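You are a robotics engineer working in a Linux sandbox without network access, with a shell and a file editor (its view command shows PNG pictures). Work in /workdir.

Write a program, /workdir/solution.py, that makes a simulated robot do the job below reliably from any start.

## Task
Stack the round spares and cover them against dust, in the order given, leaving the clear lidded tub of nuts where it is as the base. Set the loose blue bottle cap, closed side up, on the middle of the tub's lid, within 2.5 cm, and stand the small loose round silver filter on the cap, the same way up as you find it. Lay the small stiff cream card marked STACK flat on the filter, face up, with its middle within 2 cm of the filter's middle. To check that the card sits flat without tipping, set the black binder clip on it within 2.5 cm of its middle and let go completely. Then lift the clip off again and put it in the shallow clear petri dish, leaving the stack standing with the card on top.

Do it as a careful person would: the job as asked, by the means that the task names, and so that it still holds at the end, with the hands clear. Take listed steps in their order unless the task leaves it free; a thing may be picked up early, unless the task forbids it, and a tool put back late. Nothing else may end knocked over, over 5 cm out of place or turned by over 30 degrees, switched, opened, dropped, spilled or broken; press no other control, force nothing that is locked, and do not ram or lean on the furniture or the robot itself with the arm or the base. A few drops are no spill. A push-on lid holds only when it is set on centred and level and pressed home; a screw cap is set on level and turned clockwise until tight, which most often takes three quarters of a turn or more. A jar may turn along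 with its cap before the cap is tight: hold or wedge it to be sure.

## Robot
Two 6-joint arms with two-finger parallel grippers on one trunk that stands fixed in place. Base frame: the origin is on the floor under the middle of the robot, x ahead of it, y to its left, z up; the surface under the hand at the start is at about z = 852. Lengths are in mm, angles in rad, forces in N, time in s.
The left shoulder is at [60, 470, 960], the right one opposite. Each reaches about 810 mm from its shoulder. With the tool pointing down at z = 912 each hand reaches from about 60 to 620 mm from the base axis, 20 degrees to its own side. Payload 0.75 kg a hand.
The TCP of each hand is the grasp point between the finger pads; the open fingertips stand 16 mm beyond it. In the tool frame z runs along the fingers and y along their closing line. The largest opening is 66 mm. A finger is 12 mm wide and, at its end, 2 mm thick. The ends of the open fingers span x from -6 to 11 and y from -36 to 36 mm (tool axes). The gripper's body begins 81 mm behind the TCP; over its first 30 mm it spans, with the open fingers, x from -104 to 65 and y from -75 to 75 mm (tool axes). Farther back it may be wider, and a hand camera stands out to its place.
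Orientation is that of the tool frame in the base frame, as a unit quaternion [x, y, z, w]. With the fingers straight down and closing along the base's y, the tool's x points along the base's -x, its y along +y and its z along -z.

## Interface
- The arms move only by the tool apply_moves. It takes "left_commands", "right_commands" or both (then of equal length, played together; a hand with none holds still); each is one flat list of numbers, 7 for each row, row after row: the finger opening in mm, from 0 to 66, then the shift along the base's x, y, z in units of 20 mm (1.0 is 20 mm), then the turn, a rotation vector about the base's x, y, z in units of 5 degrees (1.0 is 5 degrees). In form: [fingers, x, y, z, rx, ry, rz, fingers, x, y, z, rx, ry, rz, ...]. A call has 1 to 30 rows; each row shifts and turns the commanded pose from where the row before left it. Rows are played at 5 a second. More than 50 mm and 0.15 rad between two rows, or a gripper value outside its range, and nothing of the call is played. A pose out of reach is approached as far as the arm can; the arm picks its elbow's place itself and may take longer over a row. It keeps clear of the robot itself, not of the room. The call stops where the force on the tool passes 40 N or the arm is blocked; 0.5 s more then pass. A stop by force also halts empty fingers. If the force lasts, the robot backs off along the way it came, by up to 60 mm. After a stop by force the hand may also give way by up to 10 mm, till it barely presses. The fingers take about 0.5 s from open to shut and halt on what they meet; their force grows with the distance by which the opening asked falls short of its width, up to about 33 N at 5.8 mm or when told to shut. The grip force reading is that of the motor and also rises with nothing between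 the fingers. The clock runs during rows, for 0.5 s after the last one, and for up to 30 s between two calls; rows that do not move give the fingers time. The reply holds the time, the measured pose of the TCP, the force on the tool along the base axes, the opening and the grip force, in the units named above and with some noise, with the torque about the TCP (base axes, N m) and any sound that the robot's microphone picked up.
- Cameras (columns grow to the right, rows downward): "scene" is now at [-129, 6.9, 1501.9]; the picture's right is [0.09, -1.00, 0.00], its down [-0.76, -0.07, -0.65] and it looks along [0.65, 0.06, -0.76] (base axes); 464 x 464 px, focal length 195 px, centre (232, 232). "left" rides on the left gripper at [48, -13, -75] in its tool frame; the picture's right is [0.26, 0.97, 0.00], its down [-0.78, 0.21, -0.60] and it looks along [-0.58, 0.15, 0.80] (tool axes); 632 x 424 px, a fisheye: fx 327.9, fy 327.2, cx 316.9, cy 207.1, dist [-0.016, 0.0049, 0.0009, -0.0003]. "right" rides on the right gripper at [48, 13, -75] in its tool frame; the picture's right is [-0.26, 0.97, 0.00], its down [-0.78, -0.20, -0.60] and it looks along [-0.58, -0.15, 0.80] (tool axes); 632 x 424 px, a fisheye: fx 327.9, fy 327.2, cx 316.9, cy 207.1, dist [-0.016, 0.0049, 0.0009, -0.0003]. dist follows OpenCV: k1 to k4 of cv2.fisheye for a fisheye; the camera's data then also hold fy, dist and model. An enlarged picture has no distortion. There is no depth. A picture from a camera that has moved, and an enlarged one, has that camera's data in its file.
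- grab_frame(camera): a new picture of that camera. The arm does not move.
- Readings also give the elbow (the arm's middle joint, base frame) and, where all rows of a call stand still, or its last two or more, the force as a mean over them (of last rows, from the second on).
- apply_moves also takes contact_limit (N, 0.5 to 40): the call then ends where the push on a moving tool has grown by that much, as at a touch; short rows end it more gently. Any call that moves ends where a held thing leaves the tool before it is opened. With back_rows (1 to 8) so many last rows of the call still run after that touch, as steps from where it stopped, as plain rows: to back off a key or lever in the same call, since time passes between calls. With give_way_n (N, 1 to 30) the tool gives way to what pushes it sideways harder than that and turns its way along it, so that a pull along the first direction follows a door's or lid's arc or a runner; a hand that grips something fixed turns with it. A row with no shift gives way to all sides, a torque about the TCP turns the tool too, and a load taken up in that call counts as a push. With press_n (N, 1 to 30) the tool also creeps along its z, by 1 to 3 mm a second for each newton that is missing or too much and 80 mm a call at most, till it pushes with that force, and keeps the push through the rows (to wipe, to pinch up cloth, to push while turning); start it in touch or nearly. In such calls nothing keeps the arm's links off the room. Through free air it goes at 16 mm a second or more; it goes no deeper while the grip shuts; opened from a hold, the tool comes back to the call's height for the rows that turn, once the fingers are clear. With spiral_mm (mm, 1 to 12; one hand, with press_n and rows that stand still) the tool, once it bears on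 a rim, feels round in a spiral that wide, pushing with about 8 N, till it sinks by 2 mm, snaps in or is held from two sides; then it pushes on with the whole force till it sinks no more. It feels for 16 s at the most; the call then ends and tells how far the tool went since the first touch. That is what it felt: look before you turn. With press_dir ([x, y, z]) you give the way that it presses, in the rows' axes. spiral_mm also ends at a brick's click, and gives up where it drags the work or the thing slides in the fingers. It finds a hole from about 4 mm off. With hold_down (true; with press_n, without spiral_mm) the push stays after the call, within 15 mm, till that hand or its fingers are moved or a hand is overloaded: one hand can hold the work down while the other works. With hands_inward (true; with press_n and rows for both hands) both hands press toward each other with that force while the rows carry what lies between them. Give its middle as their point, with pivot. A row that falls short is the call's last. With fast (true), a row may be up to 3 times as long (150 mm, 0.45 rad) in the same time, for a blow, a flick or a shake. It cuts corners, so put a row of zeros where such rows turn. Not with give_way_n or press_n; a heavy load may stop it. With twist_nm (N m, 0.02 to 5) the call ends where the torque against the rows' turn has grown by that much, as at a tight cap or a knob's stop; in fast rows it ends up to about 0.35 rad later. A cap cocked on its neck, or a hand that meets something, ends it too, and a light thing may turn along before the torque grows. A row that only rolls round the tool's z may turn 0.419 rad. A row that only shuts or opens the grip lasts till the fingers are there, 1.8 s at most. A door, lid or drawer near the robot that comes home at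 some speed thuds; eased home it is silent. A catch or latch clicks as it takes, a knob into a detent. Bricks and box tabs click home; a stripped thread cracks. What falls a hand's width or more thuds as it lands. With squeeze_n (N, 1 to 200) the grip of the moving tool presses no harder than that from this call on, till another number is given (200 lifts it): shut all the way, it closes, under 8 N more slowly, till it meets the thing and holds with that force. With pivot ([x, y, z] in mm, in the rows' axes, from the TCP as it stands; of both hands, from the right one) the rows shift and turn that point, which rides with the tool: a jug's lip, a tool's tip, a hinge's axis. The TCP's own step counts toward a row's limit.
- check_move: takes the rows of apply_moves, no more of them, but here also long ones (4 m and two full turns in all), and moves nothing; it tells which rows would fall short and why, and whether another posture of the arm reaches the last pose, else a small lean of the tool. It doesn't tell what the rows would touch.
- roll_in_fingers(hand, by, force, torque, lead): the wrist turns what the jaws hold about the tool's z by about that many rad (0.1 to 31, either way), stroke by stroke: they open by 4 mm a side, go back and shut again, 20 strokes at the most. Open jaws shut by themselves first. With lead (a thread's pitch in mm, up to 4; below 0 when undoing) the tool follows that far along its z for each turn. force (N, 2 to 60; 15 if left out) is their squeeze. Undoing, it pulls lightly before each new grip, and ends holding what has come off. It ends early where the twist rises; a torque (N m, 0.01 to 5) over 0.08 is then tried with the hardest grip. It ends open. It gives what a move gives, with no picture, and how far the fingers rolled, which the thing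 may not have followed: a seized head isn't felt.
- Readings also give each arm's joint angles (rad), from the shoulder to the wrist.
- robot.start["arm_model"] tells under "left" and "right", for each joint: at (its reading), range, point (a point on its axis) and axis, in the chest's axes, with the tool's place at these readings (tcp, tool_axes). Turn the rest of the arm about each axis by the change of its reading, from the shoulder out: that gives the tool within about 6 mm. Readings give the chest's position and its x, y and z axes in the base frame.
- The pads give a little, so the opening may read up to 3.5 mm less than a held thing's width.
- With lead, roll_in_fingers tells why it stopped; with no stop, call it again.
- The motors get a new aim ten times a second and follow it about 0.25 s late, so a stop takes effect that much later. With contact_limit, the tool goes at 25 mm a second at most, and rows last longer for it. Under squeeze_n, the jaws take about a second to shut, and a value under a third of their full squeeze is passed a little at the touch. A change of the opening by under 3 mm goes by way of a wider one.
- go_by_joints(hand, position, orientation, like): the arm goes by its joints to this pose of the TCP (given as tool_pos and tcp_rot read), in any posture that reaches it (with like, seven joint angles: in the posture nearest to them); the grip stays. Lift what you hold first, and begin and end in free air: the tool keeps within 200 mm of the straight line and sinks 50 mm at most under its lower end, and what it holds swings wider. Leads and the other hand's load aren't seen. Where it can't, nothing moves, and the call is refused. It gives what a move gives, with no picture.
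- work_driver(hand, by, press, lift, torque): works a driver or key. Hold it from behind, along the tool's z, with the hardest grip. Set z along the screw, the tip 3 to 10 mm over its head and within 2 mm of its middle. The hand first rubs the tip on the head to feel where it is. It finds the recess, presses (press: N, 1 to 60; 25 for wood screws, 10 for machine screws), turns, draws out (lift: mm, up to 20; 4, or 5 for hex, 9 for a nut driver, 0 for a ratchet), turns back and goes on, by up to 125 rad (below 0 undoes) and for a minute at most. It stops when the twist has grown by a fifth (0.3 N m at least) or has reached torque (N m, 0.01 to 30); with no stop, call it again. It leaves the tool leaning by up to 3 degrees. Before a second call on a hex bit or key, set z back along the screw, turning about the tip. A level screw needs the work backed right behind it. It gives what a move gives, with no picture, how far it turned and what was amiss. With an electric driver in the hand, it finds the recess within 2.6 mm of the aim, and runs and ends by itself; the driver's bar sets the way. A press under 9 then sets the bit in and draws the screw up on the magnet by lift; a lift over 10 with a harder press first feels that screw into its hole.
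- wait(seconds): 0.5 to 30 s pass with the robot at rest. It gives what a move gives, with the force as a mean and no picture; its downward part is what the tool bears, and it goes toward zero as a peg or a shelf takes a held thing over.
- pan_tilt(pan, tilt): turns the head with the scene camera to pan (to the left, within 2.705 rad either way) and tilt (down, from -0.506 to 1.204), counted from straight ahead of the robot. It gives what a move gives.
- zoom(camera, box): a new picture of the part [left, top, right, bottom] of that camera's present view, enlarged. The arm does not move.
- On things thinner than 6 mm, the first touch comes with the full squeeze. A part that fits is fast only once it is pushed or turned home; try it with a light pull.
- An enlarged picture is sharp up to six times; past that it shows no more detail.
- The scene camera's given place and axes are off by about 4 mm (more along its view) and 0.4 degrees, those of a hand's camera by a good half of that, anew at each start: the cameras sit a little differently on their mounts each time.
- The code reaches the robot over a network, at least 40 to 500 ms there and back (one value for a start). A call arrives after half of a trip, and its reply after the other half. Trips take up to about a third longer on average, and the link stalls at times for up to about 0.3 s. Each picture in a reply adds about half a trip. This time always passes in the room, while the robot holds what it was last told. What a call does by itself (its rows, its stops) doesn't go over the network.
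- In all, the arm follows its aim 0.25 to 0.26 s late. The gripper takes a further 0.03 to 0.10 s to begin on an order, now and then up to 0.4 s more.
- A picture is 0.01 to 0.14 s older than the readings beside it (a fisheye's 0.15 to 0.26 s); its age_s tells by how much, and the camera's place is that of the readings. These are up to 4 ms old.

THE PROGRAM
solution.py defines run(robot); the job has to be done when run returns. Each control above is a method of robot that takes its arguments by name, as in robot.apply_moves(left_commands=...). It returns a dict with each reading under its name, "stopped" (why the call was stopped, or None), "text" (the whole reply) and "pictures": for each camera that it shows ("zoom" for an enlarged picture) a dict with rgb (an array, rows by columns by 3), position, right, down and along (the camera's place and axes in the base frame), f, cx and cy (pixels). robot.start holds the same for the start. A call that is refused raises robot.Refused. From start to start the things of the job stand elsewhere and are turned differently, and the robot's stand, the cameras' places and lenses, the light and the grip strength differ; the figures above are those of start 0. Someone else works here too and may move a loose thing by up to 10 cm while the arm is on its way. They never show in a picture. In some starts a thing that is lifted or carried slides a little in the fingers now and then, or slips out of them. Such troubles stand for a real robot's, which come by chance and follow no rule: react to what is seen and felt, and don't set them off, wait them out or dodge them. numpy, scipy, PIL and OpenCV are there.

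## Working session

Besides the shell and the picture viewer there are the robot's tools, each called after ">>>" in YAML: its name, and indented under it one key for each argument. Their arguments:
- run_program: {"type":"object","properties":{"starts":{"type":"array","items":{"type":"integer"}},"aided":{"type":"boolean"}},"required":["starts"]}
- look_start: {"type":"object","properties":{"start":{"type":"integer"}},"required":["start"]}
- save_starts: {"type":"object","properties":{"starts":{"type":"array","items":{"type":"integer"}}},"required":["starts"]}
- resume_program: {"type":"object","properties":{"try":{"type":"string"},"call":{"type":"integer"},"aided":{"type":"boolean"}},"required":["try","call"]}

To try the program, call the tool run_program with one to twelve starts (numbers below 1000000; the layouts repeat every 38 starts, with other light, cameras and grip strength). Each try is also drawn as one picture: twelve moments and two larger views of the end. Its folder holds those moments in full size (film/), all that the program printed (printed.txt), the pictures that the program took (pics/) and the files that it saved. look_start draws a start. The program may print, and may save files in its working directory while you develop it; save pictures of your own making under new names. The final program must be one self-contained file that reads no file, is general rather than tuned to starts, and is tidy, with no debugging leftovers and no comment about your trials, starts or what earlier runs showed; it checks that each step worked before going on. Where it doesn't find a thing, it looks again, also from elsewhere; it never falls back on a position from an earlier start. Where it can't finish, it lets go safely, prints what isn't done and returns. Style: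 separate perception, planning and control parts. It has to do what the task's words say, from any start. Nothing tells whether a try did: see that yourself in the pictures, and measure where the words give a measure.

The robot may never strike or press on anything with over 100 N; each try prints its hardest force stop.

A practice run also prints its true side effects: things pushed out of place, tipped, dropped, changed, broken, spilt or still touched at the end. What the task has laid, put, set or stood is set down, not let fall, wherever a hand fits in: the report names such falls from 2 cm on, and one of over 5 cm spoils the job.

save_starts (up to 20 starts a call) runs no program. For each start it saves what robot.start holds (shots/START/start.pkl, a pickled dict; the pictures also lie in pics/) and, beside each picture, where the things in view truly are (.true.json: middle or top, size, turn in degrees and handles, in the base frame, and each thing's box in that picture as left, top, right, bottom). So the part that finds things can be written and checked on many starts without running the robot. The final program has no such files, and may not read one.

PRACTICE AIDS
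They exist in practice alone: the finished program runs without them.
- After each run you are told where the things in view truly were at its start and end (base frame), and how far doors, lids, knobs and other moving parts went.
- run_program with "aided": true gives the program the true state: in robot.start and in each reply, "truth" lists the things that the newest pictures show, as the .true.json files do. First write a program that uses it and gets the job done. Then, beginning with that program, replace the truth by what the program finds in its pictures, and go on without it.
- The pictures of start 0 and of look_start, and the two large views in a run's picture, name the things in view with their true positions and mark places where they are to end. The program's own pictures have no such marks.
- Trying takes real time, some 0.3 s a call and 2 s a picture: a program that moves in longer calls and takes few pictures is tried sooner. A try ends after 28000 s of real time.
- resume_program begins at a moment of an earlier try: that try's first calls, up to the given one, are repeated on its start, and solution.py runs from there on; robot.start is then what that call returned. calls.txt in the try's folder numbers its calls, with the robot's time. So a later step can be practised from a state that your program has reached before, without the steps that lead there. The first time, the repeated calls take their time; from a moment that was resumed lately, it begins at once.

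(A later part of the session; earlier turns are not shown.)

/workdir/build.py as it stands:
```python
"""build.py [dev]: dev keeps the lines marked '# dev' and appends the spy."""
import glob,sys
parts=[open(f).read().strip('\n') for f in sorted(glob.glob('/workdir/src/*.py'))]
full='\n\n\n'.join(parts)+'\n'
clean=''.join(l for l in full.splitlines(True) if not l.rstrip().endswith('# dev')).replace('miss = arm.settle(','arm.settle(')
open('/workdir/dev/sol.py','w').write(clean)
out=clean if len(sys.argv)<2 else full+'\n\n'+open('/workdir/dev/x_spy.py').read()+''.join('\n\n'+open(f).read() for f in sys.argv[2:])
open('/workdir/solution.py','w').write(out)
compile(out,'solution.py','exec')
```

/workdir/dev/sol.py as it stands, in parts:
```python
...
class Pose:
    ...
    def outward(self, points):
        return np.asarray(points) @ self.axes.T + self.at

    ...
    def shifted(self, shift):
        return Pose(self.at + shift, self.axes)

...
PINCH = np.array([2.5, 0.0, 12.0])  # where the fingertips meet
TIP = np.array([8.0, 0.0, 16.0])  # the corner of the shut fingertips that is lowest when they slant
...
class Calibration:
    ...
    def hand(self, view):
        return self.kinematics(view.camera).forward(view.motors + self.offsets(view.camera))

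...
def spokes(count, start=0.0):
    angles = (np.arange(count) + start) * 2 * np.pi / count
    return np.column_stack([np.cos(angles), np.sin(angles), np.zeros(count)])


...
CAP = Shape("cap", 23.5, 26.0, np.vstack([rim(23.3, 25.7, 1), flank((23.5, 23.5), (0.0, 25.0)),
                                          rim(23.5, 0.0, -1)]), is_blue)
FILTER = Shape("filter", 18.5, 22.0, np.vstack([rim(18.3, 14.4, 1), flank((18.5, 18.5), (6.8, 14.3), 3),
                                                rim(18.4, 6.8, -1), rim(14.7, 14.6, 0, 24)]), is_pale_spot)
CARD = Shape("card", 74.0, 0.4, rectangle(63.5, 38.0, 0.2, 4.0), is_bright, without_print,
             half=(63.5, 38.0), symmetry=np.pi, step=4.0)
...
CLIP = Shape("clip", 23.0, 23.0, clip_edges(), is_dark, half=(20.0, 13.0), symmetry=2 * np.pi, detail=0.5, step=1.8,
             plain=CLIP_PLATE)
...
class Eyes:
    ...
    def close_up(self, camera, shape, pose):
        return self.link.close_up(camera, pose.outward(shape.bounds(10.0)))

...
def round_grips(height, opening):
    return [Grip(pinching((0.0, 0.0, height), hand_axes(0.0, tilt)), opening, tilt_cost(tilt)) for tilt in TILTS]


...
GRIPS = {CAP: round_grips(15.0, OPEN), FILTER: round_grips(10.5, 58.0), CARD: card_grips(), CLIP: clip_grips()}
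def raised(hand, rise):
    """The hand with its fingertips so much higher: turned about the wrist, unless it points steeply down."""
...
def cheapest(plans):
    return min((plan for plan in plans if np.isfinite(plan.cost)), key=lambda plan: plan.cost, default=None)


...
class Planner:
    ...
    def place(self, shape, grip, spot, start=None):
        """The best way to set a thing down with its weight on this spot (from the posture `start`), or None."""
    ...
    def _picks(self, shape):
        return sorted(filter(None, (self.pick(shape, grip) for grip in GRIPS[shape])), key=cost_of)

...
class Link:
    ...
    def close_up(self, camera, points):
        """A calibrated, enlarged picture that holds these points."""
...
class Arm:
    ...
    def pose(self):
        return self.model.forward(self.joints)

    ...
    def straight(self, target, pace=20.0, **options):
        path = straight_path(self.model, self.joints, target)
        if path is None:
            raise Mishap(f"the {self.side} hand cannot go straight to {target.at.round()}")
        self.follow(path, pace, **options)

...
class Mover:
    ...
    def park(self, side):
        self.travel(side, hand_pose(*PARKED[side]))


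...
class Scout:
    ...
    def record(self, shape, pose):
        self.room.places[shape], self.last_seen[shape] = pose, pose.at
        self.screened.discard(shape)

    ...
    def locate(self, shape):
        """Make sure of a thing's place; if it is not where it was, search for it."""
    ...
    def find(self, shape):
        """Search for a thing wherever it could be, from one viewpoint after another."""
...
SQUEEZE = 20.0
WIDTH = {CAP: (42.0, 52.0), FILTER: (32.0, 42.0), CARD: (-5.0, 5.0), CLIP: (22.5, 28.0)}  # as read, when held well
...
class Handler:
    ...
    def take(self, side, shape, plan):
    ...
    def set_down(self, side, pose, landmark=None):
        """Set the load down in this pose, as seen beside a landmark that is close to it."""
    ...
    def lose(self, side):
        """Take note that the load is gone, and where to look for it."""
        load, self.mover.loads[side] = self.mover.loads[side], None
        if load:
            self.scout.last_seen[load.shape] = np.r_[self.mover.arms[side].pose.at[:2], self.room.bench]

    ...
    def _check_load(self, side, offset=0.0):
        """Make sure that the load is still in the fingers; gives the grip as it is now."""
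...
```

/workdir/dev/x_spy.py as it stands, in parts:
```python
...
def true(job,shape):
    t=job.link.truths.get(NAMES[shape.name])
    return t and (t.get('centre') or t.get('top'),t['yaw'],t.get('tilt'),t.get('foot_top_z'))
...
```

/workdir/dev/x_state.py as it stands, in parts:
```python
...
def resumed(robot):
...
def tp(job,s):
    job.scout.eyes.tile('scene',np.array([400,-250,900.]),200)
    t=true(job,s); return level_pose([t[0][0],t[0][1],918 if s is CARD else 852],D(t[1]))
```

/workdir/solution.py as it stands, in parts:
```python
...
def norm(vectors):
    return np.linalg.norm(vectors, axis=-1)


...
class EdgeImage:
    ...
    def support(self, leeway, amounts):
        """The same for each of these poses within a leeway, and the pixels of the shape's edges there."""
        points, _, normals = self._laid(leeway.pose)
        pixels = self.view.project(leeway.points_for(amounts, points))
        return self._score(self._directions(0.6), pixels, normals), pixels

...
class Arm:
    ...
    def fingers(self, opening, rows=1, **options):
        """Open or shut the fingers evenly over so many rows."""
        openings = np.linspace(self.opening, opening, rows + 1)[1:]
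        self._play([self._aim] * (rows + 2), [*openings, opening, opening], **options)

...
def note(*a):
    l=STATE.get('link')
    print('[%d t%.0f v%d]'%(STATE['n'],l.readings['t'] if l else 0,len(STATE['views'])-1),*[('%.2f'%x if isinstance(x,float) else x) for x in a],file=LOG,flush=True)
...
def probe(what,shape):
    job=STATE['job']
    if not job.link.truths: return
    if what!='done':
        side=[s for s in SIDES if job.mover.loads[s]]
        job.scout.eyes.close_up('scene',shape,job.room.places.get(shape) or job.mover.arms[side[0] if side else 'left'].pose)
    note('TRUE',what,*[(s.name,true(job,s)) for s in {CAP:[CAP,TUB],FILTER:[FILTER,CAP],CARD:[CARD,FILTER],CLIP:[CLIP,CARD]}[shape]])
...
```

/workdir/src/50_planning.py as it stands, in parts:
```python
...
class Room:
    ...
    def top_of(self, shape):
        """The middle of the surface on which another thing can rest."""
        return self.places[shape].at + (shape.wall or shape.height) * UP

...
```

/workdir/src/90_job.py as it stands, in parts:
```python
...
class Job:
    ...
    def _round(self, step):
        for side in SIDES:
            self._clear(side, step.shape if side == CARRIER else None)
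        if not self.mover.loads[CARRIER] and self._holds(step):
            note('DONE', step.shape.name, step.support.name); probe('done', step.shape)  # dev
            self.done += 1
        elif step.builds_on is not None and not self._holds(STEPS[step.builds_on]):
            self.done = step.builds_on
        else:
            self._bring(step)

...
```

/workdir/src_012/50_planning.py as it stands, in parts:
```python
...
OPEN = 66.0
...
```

```bash
cd /workdir; cat > dev/x13.py <<'E'
def run(robot):
    global SQUEEZE
    job=resumed(robot); arm=job.mover.arms['left']; arm.opening=66.; room=job.room
    for s in (CAP,FILTER,CARD,CLIP): room.places.pop(s)
    job.scout.record(CAP,tp(job,CAP)); job.scout.record(FILTER,tp(job,FILTER)); job.mover.exits['left']=66.,raised(arm.pose,45.)
    def tr(s):
        job.link.close_up('scene',arm.pose.at+90*spokes(8)); t=true(job,s); return float((np.array(t[0])-arm.pose.outward(PINCH))[2].round(1)),t[2],t[0]
    s=FILTER; GRIPS[s]=round_grips(9.,58.); SQUEEZE=SQ; WIDTH[s]=(30.,42.)
    for k in range(22):
        job.mover.park('left'); P=job.mover.planners['left']; z=[]
        try: job.scout.locate(s)
        except Trouble as m: print(m); break
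        p0=room.places[s].at.round()
        try:
            job.handler.take('left',s,cheapest(P._picks(s))); p=arm.pose; z.append(tr(s)[:2])
            for j in range(2):
                arm.straight(p.shifted([-30.*(1-j%2),0,110.*(1-j%2)]),30.0); z.append(tr(s)[:2])
            job.handler.set_down('left',P.place(s,job.mover.loads['left'].grip,np.array([480.,330.,room.bench])).pose)
        except Mishap as m:
            print('  ',m,p0,tr(s)); job.handler.lose('left')
        print(k,arm.width,z)
SQ=7.
E
python3 build.py dev dev/x_state.py dev/x13.py
```

```text
(no output)
```

>>> resume_program:
  try: "033_start87"
  call: 64
  aided: true

```text
start 87: the program ran to its end; ended at 1148 s after 547 calls; force stops 0; side effects: none; picture: runs/039_start87/film.png
truly, at the start (base frame, mm): cap middle [650.0, 300.0, 865.0], turned -90.0 degrees; tub lid middle [664.0, 173.0, 973.0], turned 154.0 degrees; spare filter middle [557.0, 365.0, 863.0], turned -85.0 degrees; sample card middle [470.0, -155.0, 918.0], turned -90.0 degrees; binder clip middle [553.0, -28.0, 858.0], turned 41.0 degrees; weighing dish top [483.0, 157.0, 856.0], turned 15.0 degrees; pump button middle [323.0, 797.0, 1042.0], slid to -0.0 (shut 0.0, open 2.0); right lid latch middle [348.0, 735.0, 978.0], turned to 90.0 degrees (shut 0.0, open 90.0); printer flap middle [322.0, 845.0, 985.0], turned to 0.0 degrees (shut 0.0, open 80.0); print button middle [325.0, 892.0, 1042.0], slid to -0.0 (shut 0.0, open 2.0); box of nitrile gloves middle [470.0, -220.0, 885.0], turned -90.0 degrees; analyser lid middle [380.0, 982.0, 1181.0], turned to 183.5 degrees (shut 0.0, open 184.0); clip jaw middle [552.0, -27.0, 864.0], turned to -0.0 degrees (shut 0.0, open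 35.0); petri dish middle [483.0, 157.0, 859.0], turned 15.0 degrees; mains connector middle [604.0, -11.0, 860.0], turned 0.0 degrees; left fuse cap middle [324.0, 1063.0, 915.0], turned -91.0 degrees
truly, at the end (base frame, mm): cap middle [650.0, 300.0, 865.0], turned -90.0 degrees; tub lid middle [664.0, 173.0, 973.0], turned 154.0 degrees; spare filter middle [482.0, 324.0, 863.0], turned 44.0 degrees; sample card middle [470.0, -155.0, 918.0], turned -90.0 degrees; weighing dish top [483.0, 157.0, 856.0], turned 15.0 degrees; petri dish middle [483.0, 157.0, 859.0], turned 15.0 degrees; tool drawer middle [493.0, 270.0, 719.0], slid to 0.0 (shut 0.0, open 360.0); tube nut middle [647.0, 181.0, 862.0], turned 154.0 degrees; tube nut middle [667.0, 192.0, 862.0], turned -114.0 degrees; tub of tube nuts middle [664.0, 173.0, 911.0], turned 154.0 degrees; tube nut middle [651.0, 159.0, 862.0], turned 177.0 degrees; tube nut middle [683.0, 176.0, 862.0], turned -137.0 degrees; tube nut middle [673.0, 156.0, 862.0], turned -160.0 degrees; sorbent tube middle [688.0, 568.0, 905.0], turned -90.0 degrees; tube cap middle [688.0, 568.0, 953.0], turned -90.0 degrees; vent sample canister middle [780.0, 492.0, 920.0], turned 90.0 degrees
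truly, parts that move: pump button slides from 0 (shut) to 2 (open) mm: -0 at the start, -0 to -0 on the way, -0 at the end; right lid latch turns from 0 (shut) to 90 (open) degrees: 90 at the start, 90 to 90 on the way, 90 at the end; printer flap turns from 0 (shut) to 80 (open) degrees: 0 at the start, 0 to 0 on the way, 0 at the end; print button slides from 0 (shut) to 2 (open) mm: -0 at the start, -0 to -0 on the way, -0 at the end; analyser lid turns from 0 (shut) to 184 (open) degrees: 183.5 at the start, 183.5 to 183.5 on the way, 183.5 at the end; clip jaw turns from 0 (shut) to 35 (open) degrees: -0 at the start, -0 to -0 on the way, -0 at the end; tool drawer slides from 0 (shut) to 360 (open) mm: 0 at the start, 0 to 0 on the way, 0 at the end; left toolbox latch turns from 0 (shut) to 100 (open) degrees: -0 at the start, -0 to -0 on the way, -0 at the end
   the left hand has lost what it held [552. 371. 852.] (-38.2, 0, [558.0, 358.0, 863.0])
0 20.4 []
1 58.3 [(3.8, 4), (3.1, 4), (2.8, 4)]
2 58.2 [(2.6, 4), (2.4, 5), (2.2, 5)]
3 58.0 [(1.6, 4), (0.9, 4), (1.7, 4)]
4 58.1 [(1.5, 4), (0.6, 4), (0.6, 4)]
5 57.8 [(1.7, 4), (1.4, 4), (-2.5, 3)]
6 57.8 [(0.4, 4), (-0.3, 5), (-2.0, 4)]
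7 57.8 [(2.7, 4), (1.9, 4), (2.0, 5)]
8 57.7 [(1.9, 4), (1.0, 4), (1.9, 4)]
   the left hand has lost what it held [480. 331. 851.] (-42.0, 0, [480.0, 319.0, 863.0])
9 20.4 []
10 57.8 [(2.5, 4), (-3.0, 2), (-3.4, 3)]
   the left hand has lost what it held [479. 331. 851.] (-39.2, 0, [485.0, 325.0, 863.0])
11 17.0 []
12 57.8 [(4.2, 0), (3.1, 0), (3.5, 1)]
13 58.0 [(7.0, 0), (6.3, 1), (6.4, 0)]
14 58.0 [(6.4, 0), (5.5, 0), (5.8, 1)]
15 57.8 [(6.9, 0), (3.5, 0), (4.3, 0)]
16 57.8 [(6.1, 0), (6.3, 0), (6.2, 0)]
   the left hand has lost what it held [481. 330. 851.] (-43.4, 0, [490.0, 327.0, 863.0])
17 17.5 []
18 58.1 [(5.0, 0), (4.1, 1), (4.0, 0)]
19 57.7 [(5.1, 0), (4.6, 0), (5.4, 0)]
20 57.7 [(5.1, 1), (0.8, 2), (0.6, 2)]
   the left hand has lost what it held [479. 332. 851.] (-43.5, 0, [482.0, 324.0, 863.0])
21 18.5 []
```

```bash
cd /workdir; cat > dev/x13.py <<'E'
def run(robot):
    global SQUEEZE
    job=resumed(robot); arm=job.mover.arms['left']; arm.opening=66.; room=job.room
    for s in (CAP,FILTER,CARD,CLIP): room.places.pop(s)
    job.scout.record(CAP,tp(job,CAP)); job.scout.record(FILTER,tp(job,FILTER)); job.mover.exits['left']=66.,raised(arm.pose,45.)
    job.mover.park('left'); job.scout.last_seen[CLIP]=np.array([553.,-28.,852.]); job.scout.find(CLIP)
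    def tr(s):
        job.link.close_up('scene',arm.pose.at+90*spokes(8)); t=true(job,s); return float((np.array(t[0])-arm.pose.outward(PINCH))[2].round(1)),t[2],t[0]
    for k,(s,SQUEEZE,spot) in enumerate(PLAN):
        job.mover.park('left'); P=job.mover.planners['left']; z=[]
        try: job.scout.locate(s)
        except Trouble as m: print(m); continue
        p0=room.places[s].at.round()
        try:
            job.handler.take('left',s,cheapest(P._picks(s))); p=arm.pose; z.append(tr(s)[:2]); w=arm.width
            for j in range(2):
                arm.straight(p.shifted([-30.*(1-j%2),0,110.*(1-j%2)]),30.0); z.append(tr(s)[:2])
            job.handler.set_down('left',P.place(s,job.mover.loads['left'].grip,np.r_[spot,room.bench]).pose)
            print(k,s.name,SQUEEZE,w,z)
        except Mishap as m:
            print(k,s.name,SQUEEZE,z,m,p0,tr(s)); job.handler.lose('left')
PLAN=[(CLIP,7.,(420.,290.))]*18+[(CAP,7.,(620.,290.))]*10
E
python3 build.py dev dev/x_state.py dev/x13.py
```

```text
(no output)
```

>>> resume_program:
  try: "033_start87"
  call: 64
  aided: true

```text
start 87: the program crashed; ended at 1153 s after 539 calls; force stops 0; side effects: binder clip on the floor; picture: runs/040_start87/film.png
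truly, at the start (base frame, mm): cap middle [650.0, 300.0, 865.0], turned -90.0 degrees; tub lid middle [664.0, 173.0, 973.0], turned 154.0 degrees; spare filter middle [557.0, 365.0, 863.0], turned -85.0 degrees; sample card middle [470.0, -155.0, 918.0], turned -90.0 degrees; binder clip middle [553.0, -28.0, 858.0], turned 41.0 degrees; weighing dish top [483.0, 157.0, 856.0], turned 15.0 degrees; pump button middle [323.0, 797.0, 1042.0], slid to -0.0 (shut 0.0, open 2.0); right lid latch middle [348.0, 735.0, 978.0], turned to 90.0 degrees (shut 0.0, open 90.0); printer flap middle [322.0, 845.0, 985.0], turned to 0.0 degrees (shut 0.0, open 80.0); print button middle [325.0, 892.0, 1042.0], slid to -0.0 (shut 0.0, open 2.0); box of nitrile gloves middle [470.0, -220.0, 885.0], turned -90.0 degrees; analyser lid middle [380.0, 982.0, 1181.0], turned to 183.5 degrees (shut 0.0, open 184.0); clip jaw middle [552.0, -27.0, 864.0], turned to -0.0 degrees (shut 0.0, open 35.0); petri dish middle [483.0, 157.0, 859.0], turned 15.0 degrees; mains connector middle [604.0, -11.0, 860.0], turned 0.0 degrees; left fuse cap middle [324.0, 1063.0, 915.0], turned -91.0 degrees
truly, at the end (base frame, mm): cap middle [650.0, 300.0, 865.0], turned -90.0 degrees; tub lid middle [664.0, 173.0, 973.0], turned 154.0 degrees; spare filter middle [557.0, 365.0, 863.0], turned -85.0 degrees; sample card middle [470.0, -155.0, 918.0], turned -90.0 degrees; weighing dish top [483.0, 157.0, 856.0], turned 15.0 degrees; box of nitrile gloves middle [470.0, -220.0, 885.0], turned -90.0 degrees; left toolbox latch middle [632.0, -339.0, 991.0], turned to -0.0 degrees (shut 0.0, open 100.0); right lid latch middle [348.0, 735.0, 978.0], turned to 90.0 degrees (shut 0.0, open 90.0)
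truly, parts that move: pump button slides from 0 (shut) to 2 (open) mm: -0 at the start, -0 to -0 on the way, -0 at the end; right lid latch turns from 0 (shut) to 90 (open) degrees: 90 at the start, 90 to 90 on the way, 90 at the end; printer flap turns from 0 (shut) to 80 (open) degrees: 0 at the start, 0 to 0 on the way, 0 at the end; print button slides from 0 (shut) to 2 (open) mm: -0 at the start, -0 to -0 on the way, -0 at the end; analyser lid turns from 0 (shut) to 184 (open) degrees: 183.5 at the start, 183.5 to 183.5 on the way, 183.5 at the end; clip jaw turns from 0 (shut) to 35 (open) degrees: -0 at the start, -0 to -0 on the way, -0 at the end; tool drawer slides from 0 (shut) to 360 (open) mm: 0 at the start, 0 to 0 on the way, 0 at the end; left toolbox latch turns from 0 (shut) to 100 (open) degrees: -0 at the start, -0 to -0 on the way, -0 at the end
0 clip 7.0 25.8 [(-3.0, 4), (-112.5, 4), (-9.5, 4)]
1 clip 7.0 25.8 [(-2.1, 3), (-111.3, 3), (-3.5, 3)]
2 clip 7.0 25.9 [(-2.0, 3), (-112.3, 3), (-1.9, 3)]
3 clip 7.0 25.8 [(-1.9, 4), (-111.0, 4), (-2.3, 4)]
4 clip 7.0 25.8 [(-0.7, 4), (-1.4, 4), (-1.2, 3)]
5 clip 7.0 25.8 [(-1.4, 3), (-111.8, 3), (-2.3, 3)]
6 clip 7.0 25.8 [(-1.9, 3), (-110.0, 3), (-0.4, 3)]
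7 clip 7.0 25.8 [(-2.1, 4), (-112.1, 4), (-3.5, 4)]
8 clip 7.0 25.8 [(-1.6, 3), (-110.1, 3), (-1.1, 3)]
9 clip 7.0 25.8 [(-2.0, 4), (-109.7, 4), (-2.5, 4)]
10 clip 7.0 25.8 [(-1.8, 3), (-109.9, 3), (-3.0, 3)]
11 clip 7.0 25.7 [(-8.9, 1), (-119.2, 1), (-8.7, 1)]
12 clip 7.0 25.8 [(-2.2, 3), (-113.6, 3), (-4.3, 3)]
13 clip 7.0 25.8 [(-1.4, 4), (-110.2, 4), (-2.6, 4)]
14 clip 7.0 25.8 [(-1.5, 3), (-111.3, 3), (-1.6, 3)]
15 clip 7.0 [(-1.6, 3)] the left hand has lost what it held [426. 292. 851.] (-113.9, 3, [427.0, 286.0, 898.0])
Traceback (most recent call last):
  File "solution.py", line 2265, in run
    job.handler.take('left',s,cheapest(P._picks(s))); p=arm.pose; z.append(tr(s)[:2]); w=arm.width
    ~~~~~~~~~~~~~~~~^^^^^^^^^^^^^^^^^^^^^^^^^^^^^^^^
  File "solution.py", line 1882, in take
    arm, grip = self.mover.arms[side], plan.grip
                                       ^^^^^^^^^
AttributeError: 'NoneType' object has no attribute 'grip'
```

```bash
cd /workdir; ls runs | tail -3; grep -n "^SQUEEZE\|SQUEEZE" src/*.py; grep -n "^GRIPS" src/50_planning.py; tail -32 runs/040_start87/log.txt | cut -c1-170; grep "held clip" runs/040_start87/log.txt | awk '{print $6,$7,$8,$9,$10}' | tr '\n' ';' | cut -c1-1500
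```

```text
038_start87
039_start87
040_start87
src/80_handler.py:5:SQUEEZE = 20.0
src/80_handler.py:22:        arm.fingers(0.0, 6 if shape is CARD else 1, squeeze_n=SQUEEZE)
src/80_handler.py:75:        arm.fingers(0.0, squeeze_n=SQUEEZE)
135:GRIPS = {CAP: round_grips(15.0, OPEN), FILTER: round_grips(10.5, 58.0), CARD: card_grips(), CLIP: clip_grips()}
[432 t999 v115] eased [ 0.5  -0.81  0.28]
[433 t1000 v115] dipped [-0.22 -0.65 -0.37]
[434 t1003 v115] width 25.80
[437 t1009 v116] TRUE lifted ('clip', ([420.0, 282.0, 896.0], 99.0, 3, [888.0, 903.0])) ('card', ([470.0, -155.0, 918.0], -90.0, 0, [918.0, 918.0]))
[438 t1009 v117] held clip 0.43 [-0.19 -0.18  0.24] [-0.02 -0.05  0.03] 25.80
[445 t1018 v118] held clip 0.45 [-1.58 -0.52 -7.2 ] [-0.09  1.93  0.96] 25.70
[447 t1022 v118] settle 0.55
[448 t1022 v119] held clip 0.49 [-0.72 -0.03  0.24] [0.02 0.01 0.01] 25.70
[449 t1026 v119] eased [1.47 0.68 0.71]
[450 t1026 v120] TRUE down ('clip', ([431.0, 286.0, 858.0], 97.0, 0, [852.0, 864.0])) ('card', ([470.0, -155.0, 918.0], -90.0, 0, [918.0, 918.0]))
[454 t1040 v121] scene clip 0.68 [2.36 1.64 0.  ] -2.08
[456 t1046 v122] close clip 0.73 [ 1.17 -0.74  1.7 ] 1.05
[459 t1051 v122] settle 1.39
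[460 t1051 v123] close clip 0.69 [-0.02  0.28 -0.03] 0.71
[461 t1056 v123] eased [-0.2   0.78  0.36]
[462 t1058 v123] dipped [-1.09  1.19  0.13]
[463 t1060 v123] width 25.80
[466 t1066 v124] TRUE lifted ('clip', ([427.0, 286.0, 898.0], 98.0, 3, [891.0, 905.0])) ('card', ([470.0, -155.0, 918.0], -90.0, 0, [918.0, 918.0]))
[467 t1066 v125] held clip 0.48 [ 0.59 -0.84  0.61] [0.03 0.07 0.38] 25.80
[469 t1070 v125] force left [2.8, -2.6, 2.6] q3 2.11
[472 t1074 v125] search clip scene [(0.29, [566.0, 388.0, 851.0]), (0.22, [579.0, 374.0, 851.0]), (0.19, [511.0, 159.0, 855.0])]
[475 t1074 v128] again clip [(0.29, [567.0, 388.0, 851.0]), (0.21, [569.0, 387.0, 851.0]), (0.19, [580.0, 374.0, 851.0])]
[484 t1074 v128] search clip scene [(0.31, [688.0, 180.0, 973.0]), (0.28, [566.0, 388.0, 851.0]), (0.26, [681.0, 209.0, 973.0])]
[487 t1074 v131] again clip [(0.29, [689.0, 178.0, 973.0]), (0.28, [681.0, 206.0, 973.0]), (0.26, [678.0, 209.0, 973.0])]
[496 t1074 v131] search clip scene [(0.31, [652.0, -390.0, 851.0]), (0.29, [688.0, 180.0, 973.0]), (0.28, [681.0, 209.0, 973.0])]
[499 t1074 v134] again clip [(0.3, [689.0, 178.0, 973.0]), (0.29, [652.0, -390.0, 851.0]), (0.28, [679.0, 207.0, 973.0])]
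[505 t1102 v134] search clip left [(0.23, [482.0, 218.0, 851.0]), (0.19, [490.0, 195.0, 855.0]), (0.19, [489.0, 200.0, 855.0])]
[511 t1112 v134] search clip left [(0.23, [299.0, -51.0, 851.0]), (0.21, [293.0, 62.0, 851.0]), (0.21, [283.0, 128.0, 851.0])]
[517 t1122 v134] search clip left [(0.32, [737.0, 11.0, 851.0]), (0.3, [748.0, 6.0, 851.0]), (0.3, [668.0, 193.0, 851.0])]
[523 t1134 v134] search clip right [(0.21, [717.0, -73.0, 851.0]), (0.21, [733.0, -72.0, 851.0]), (0.21, [535.0, -92.0, 851.0])]
[529 t1144 v134] search clip right [(0.28, [474.0, -233.0, 851.0]), (0.26, [426.0, -225.0, 917.0]), (0.21, [428.0, -205.0, 917.0])]
[535 t1153 v134] search clip right [(0.27, [554.0, -188.0, 917.0]), (0.18, [586.0, -228.0, 917.0]), (0.18, [596.0, -164.0, 851.0])]
0.55 [-0.44 0.05 -0.14] [-0.04;0.53 [ 0.16 -0.1 -0.35];0.45 [ 0.16 -0.26 0.24];0.46 [ 0.18 -1.38 -0.36];0.50 [-0.21 0.18 -0.24] [;0.49 [0.24 0.23 0.04] [;0.49 [ 0.09 -0.08 0.25];0.42 [-1.09 -0.52 -5.67] [-0.06;0.46 [ 0.39 -0.14 0.38];0.42 [-0.44 -0.86 0.18] [;0.56 [-0.08 0.41 -0.06] [0.01;0.55 [ 0.01 -0.13 0.29];0.54 [-0.95 0.45 -0.58] [-0.08;0.50 [ 0.52 0.04 -0.57];0.51 [ 0.52 -0.11 0.06];0.47 [ 0.48 -0.83 0.44];0.48 [-0.54 0.22 -1.22] [;0.45 [ 0.06 -0.04 -0.52];0.45 [ 0.36 -0.9 0.13];0.49 [-0.96 0.27 -7.16] [-0.06;0.45 [ 0.16 -0.08 0.33];0.50 [ 0.41 -0.92 0.28];0.49 [-0.86 0.01 -1.38] [;0.54 [ 0.64 -0.02 1.11];0.48 [ 0.5 -0.74 0.29];0.50 [-0.77 -0. -1.19] [;0.53 [0.72 0.11 1.16] [0.01;0.41 [ 0.16 -0.19 -0.33];0.51 [-0.6 -0.17 -1.49] [-0.02;0.51 [ 0.18 -0.94 0.74];0.45 [-0.2 -0.12 0.31] [-0.02;0.45 [-0.11 -0.34 -1.46] [-0.03;0.47 [ 0.02 -0.35 -3.52];0.39 [-1.61 -0.94 -6.7 ];0.52 [ 0.53 0.22 -0.02];0.45 [ 0.04 -0.57 -0.27];0.45 [ 0.21 -0.99 -0.02];0.44 [ 0.01 0.18 -0.19];0.45 [-0.63 0.08 -0.72] [;0.42 [ 0.11 -0.12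 0.28];0.53 [ 0.17 -0.16 -2.38];0.48 [ 0.43 -0.59 -0.12];0.43 [-0.19 -0.18 0.24] [-0.02;0.45 [-1.58 -0.52 -7.2 ];0.49 [-0.72 -0.03 0.24] [0.02;0.48 [ 0.59 -0.84 0.61];
```

```bash
cd /workdir; python3 - <<'E'
s=open('dev/x13.py').read()
s=s.replace("PLAN=[(CLIP,7.,(420.,290.))]*18+[(CAP,7.,(620.,290.))]*10","PLAN=[(CLIP,200.,(420.,290.)),(CLIP,16.,(420.,290.))]*12")
s=s.replace("        except Trouble as m: print(m); continue","        except Trouble as m: print(m); break")
s=s.replace("z.append(tr(s)[:2]); w=arm.width","z.append(hz()); w=arm.width").replace("30.0); z.append(tr(s)[:2])","30.0); job.handler._check_load('left'); z.append(hz())")
s=s.replace("    for k,(s,SQUEEZE","    def hz(): return float(job.mover.loads['left'].grip.hand.outward(TIP)[2].round(1))\n    for k,(s,SQUEEZE")
s=s.replace("job.handler.lose('left')","job.handler.lose('left')\n        except AttributeError: break")
open('dev/x13.py','w').write(s)
E
python3 build.py dev dev/x_state.py dev/x13.py
```

```text
(no output)
```

>>> resume_program:
  try: "033_start87"
  call: 64
  aided: true

```text
start 87: the program ran to its end; ended at 1541 s after 688 calls; force stops 0; side effects: none; picture: runs/041_start87/film.png
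truly, at the start (base frame, mm): cap middle [650.0, 300.0, 865.0], turned -90.0 degrees; tub lid middle [664.0, 173.0, 973.0], turned 154.0 degrees; spare filter middle [557.0, 365.0, 863.0], turned -85.0 degrees; sample card middle [470.0, -155.0, 918.0], turned -90.0 degrees; binder clip middle [553.0, -28.0, 858.0], turned 41.0 degrees; weighing dish top [483.0, 157.0, 856.0], turned 15.0 degrees; pump button middle [323.0, 797.0, 1042.0], slid to -0.0 (shut 0.0, open 2.0); right lid latch middle [348.0, 735.0, 978.0], turned to 90.0 degrees (shut 0.0, open 90.0); printer flap middle [322.0, 845.0, 985.0], turned to 0.0 degrees (shut 0.0, open 80.0); print button middle [325.0, 892.0, 1042.0], slid to -0.0 (shut 0.0, open 2.0); box of nitrile gloves middle [470.0, -220.0, 885.0], turned -90.0 degrees; analyser lid middle [380.0, 982.0, 1181.0], turned to 183.5 degrees (shut 0.0, open 184.0); clip jaw middle [552.0, -27.0, 864.0], turned to -0.0 degrees (shut 0.0, open 35.0); petri dish middle [483.0, 157.0, 859.0], turned 15.0 degrees; mains connector middle [604.0, -11.0, 860.0], turned 0.0 degrees; left fuse cap middle [324.0, 1063.0, 915.0], turned -91.0 degrees
truly, at the end (base frame, mm): cap middle [650.0, 300.0, 865.0], turned -90.0 degrees; tub lid middle [664.0, 173.0, 973.0], turned 154.0 degrees; sample card middle [470.0, -155.0, 918.0], turned -90.0 degrees; weighing dish top [483.0, 157.0, 856.0], turned 15.0 degrees; clip jaw middle [431.0, 284.0, 864.0], turned to -0.0 degrees (shut 0.0, open 35.0); petri dish middle [483.0, 157.0, 859.0], turned 15.0 degrees; tool drawer middle [493.0, 270.0, 719.0], slid to 0.0 (shut 0.0, open 360.0); tube nut middle [647.0, 181.0, 862.0], turned 154.0 degrees; tube nut middle [651.0, 159.0, 862.0], turned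 177.0 degrees; tube nut middle [667.0, 192.0, 862.0], turned -114.0 degrees; tub of tube nuts middle [664.0, 173.0, 911.0], turned 154.0 degrees; tube nut middle [673.0, 156.0, 862.0], turned -160.0 degrees; tube nut middle [683.0, 176.0, 862.0], turned -137.0 degrees; mains connector middle [604.0, -11.0, 860.0], turned 0.0 degrees; printer roll middle [612.0, 600.0, 864.0], turned -90.0 degrees; sorbent tube middle [688.0, 568.0, 905.0], turned -90.0 degrees
truly, parts that move: pump button slides from 0 (shut) to 2 (open) mm: -0 at the start, -0 to -0 on the way, -0 at the end; right lid latch turns from 0 (shut) to 90 (open) degrees: 90 at the start, 90 to 90 on the way, 90 at the end; printer flap turns from 0 (shut) to 80 (open) degrees: 0 at the start, 0 to 0 on the way, 0 at the end; print button slides from 0 (shut) to 2 (open) mm: -0 at the start, -0 to -0 on the way, -0 at the end; analyser lid turns from 0 (shut) to 184 (open) degrees: 183.5 at the start, 183.5 to 183.5 on the way, 183.5 at the end; clip jaw turns from 0 (shut) to 35 (open) degrees: -0 at the start, -0 to -0 on the way, -0 at the end; tool drawer slides from 0 (shut) to 360 (open) mm: 0 at the start, 0 to 0 on the way, 0 at the end; left toolbox latch turns from 0 (shut) to 100 (open) degrees: -0 at the start, -0 to -0 on the way, -0 at the end
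0 clip 200.0 25.3 [0.7, 0.4, 0.2]
1 clip 16.0 25.4 [3.3, 6.8, 6.4]
2 clip 200.0 25.4 [0.0, -0.1, 1.2]
3 clip 16.0 25.6 [0.7, 0.1, 0.4]
4 clip 200.0 25.4 [0.1, 1.1, 1.2]
5 clip 16.0 25.6 [-0.0, 1.8, 4.7]
6 clip 200.0 25.4 [0.1, 2.1, 1.3]
7 clip 16.0 25.6 [0.2, 3.2, 3.2]
8 clip 200.0 25.4 [-0.3, -0.3, 1.4]
9 clip 16.0 25.6 [0.1, -0.1, 0.4]
10 clip 200.0 25.4 [0.3, 1.9, 0.7]
11 clip 16.0 25.6 [0.3, -0.3, 3.8]
12 clip 200.0 25.3 [0.6, -0.5, 0.4]
13 clip 16.0 25.6 [0.9, 1.6, 1.8]
14 clip 200.0 25.4 [0.8, 0.8, 0.8]
15 clip 16.0 25.7 [0.4, 1.4, 4.6]
16 clip 200.0 25.4 [0.1, -0.1, 1.2]
17 clip 16.0 25.6 [1.5, 0.2, 1.6]
18 clip 200.0 25.4 [0.2, 1.4, 0.3]
19 clip 16.0 25.7 [0.7, 0.7, 0.7]
20 clip 200.0 25.4 [0.0, 1.6, 2.8]
21 clip 16.0 25.6 [-0.3, -0.1, 1.9]
22 clip 200.0 25.4 [-0.2, -0.5, 0.2]
23 clip 16.0 25.6 [-0.0, 3.5, 3.6]
```

```bash
cd /workdir; python3 - <<'E'
p='src/80_handler.py'; s=open(p).read()
assert 'SQUEEZE = 20.0' in s
s=s.replace('SQUEEZE = 20.0\n','SQUEEZE = {CAP: 10.0, FILTER: 8.0, CARD: 20.0, CLIP: 200.0}  # N; a round thing would shoot out of a hard grip\n')
s=s.replace('6 if shape is CARD else 1, squeeze_n=SQUEEZE)','6 if shape is CARD else 1, squeeze_n=SQUEEZE[shape])')
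s=s.replace('arm.fingers(0.0, squeeze_n=SQUEEZE)','arm.fingers(0.0, squeeze_n=SQUEEZE[CARD])')
open(p,'w').write(s)
p='src/50_planning.py'; s=open(p).read()
s=s.replace('CAP: round_grips(15.0, OPEN), FILTER: round_grips(10.5, 58.0)','CAP: round_grips(13.0, OPEN), FILTER: round_grips(9.0, 58.0)')
open(p,'w').write(s)
p='src/90_job.py'; s=open(p).read()
s=s.replace('''            note('DONE', step.shape.name, step.support.name); probe('done', step.shape)  # dev
''','''            note('DONE', step.shape.name, step.support.name); probe('done', step.shape)  # dev
            offset = self.room.places[step.shape].at - self.room.top_of(step.support)
            print(f"Done: {step.words} ({norm(offset[:2]):.0f} mm off the middle)")
''')
open(p,'w').write(s)
E
python3 build.py; grep -n "note(\|probe(\|spy\|# dev" solution.py; awk 'length>120' solution.py | wc -l; python3 -m pyflakes solution.py 2>&1 | head -5; cat src/00_header.py
```

```text
2018:                self._take_note(mishap)
2033:                    self._take_note(trouble)
2035:    def _take_note(self, trouble):
0
python3.13: No module named pyflakes
"""Stack a cap, a filter and a card on a tub, test the card with a binder clip, put the clip away.

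Lengths are in mm, angles in rad, places in the robot's base frame.  The parts of the file:

  geometry    arm kinematics and camera models
  perception  self-calibration on the bench's pattern; finding and measuring the things
  planning    hand poses and paths that are in reach and clear of the things
  control     moving the soft-jointed arms and the fingers
  job         the steps, each checked before the next
"""
from dataclasses import dataclass, field, replace
from itertools import product
from typing import Callable, NamedTuple

import cv2
import numpy as np
from scipy.optimize import least_squares
from scipy.spatial.transform import Rotation
from scipy.stats import qmc

BENCH_Z = 852.0
UP = np.array([0.0, 0.0, 1.0])
SIDES = ("left", "right")


class Trouble(Exception):
    """A step could not be done."""


class Mishap(Trouble):
    """Something went wrong that another attempt may mend."""


class Slip(Mishap):
    """A hand has lost what it held."""

    def __init__(self, side):
        super().__init__(f"the {side} hand has lost what it held")
        self.side = side
```

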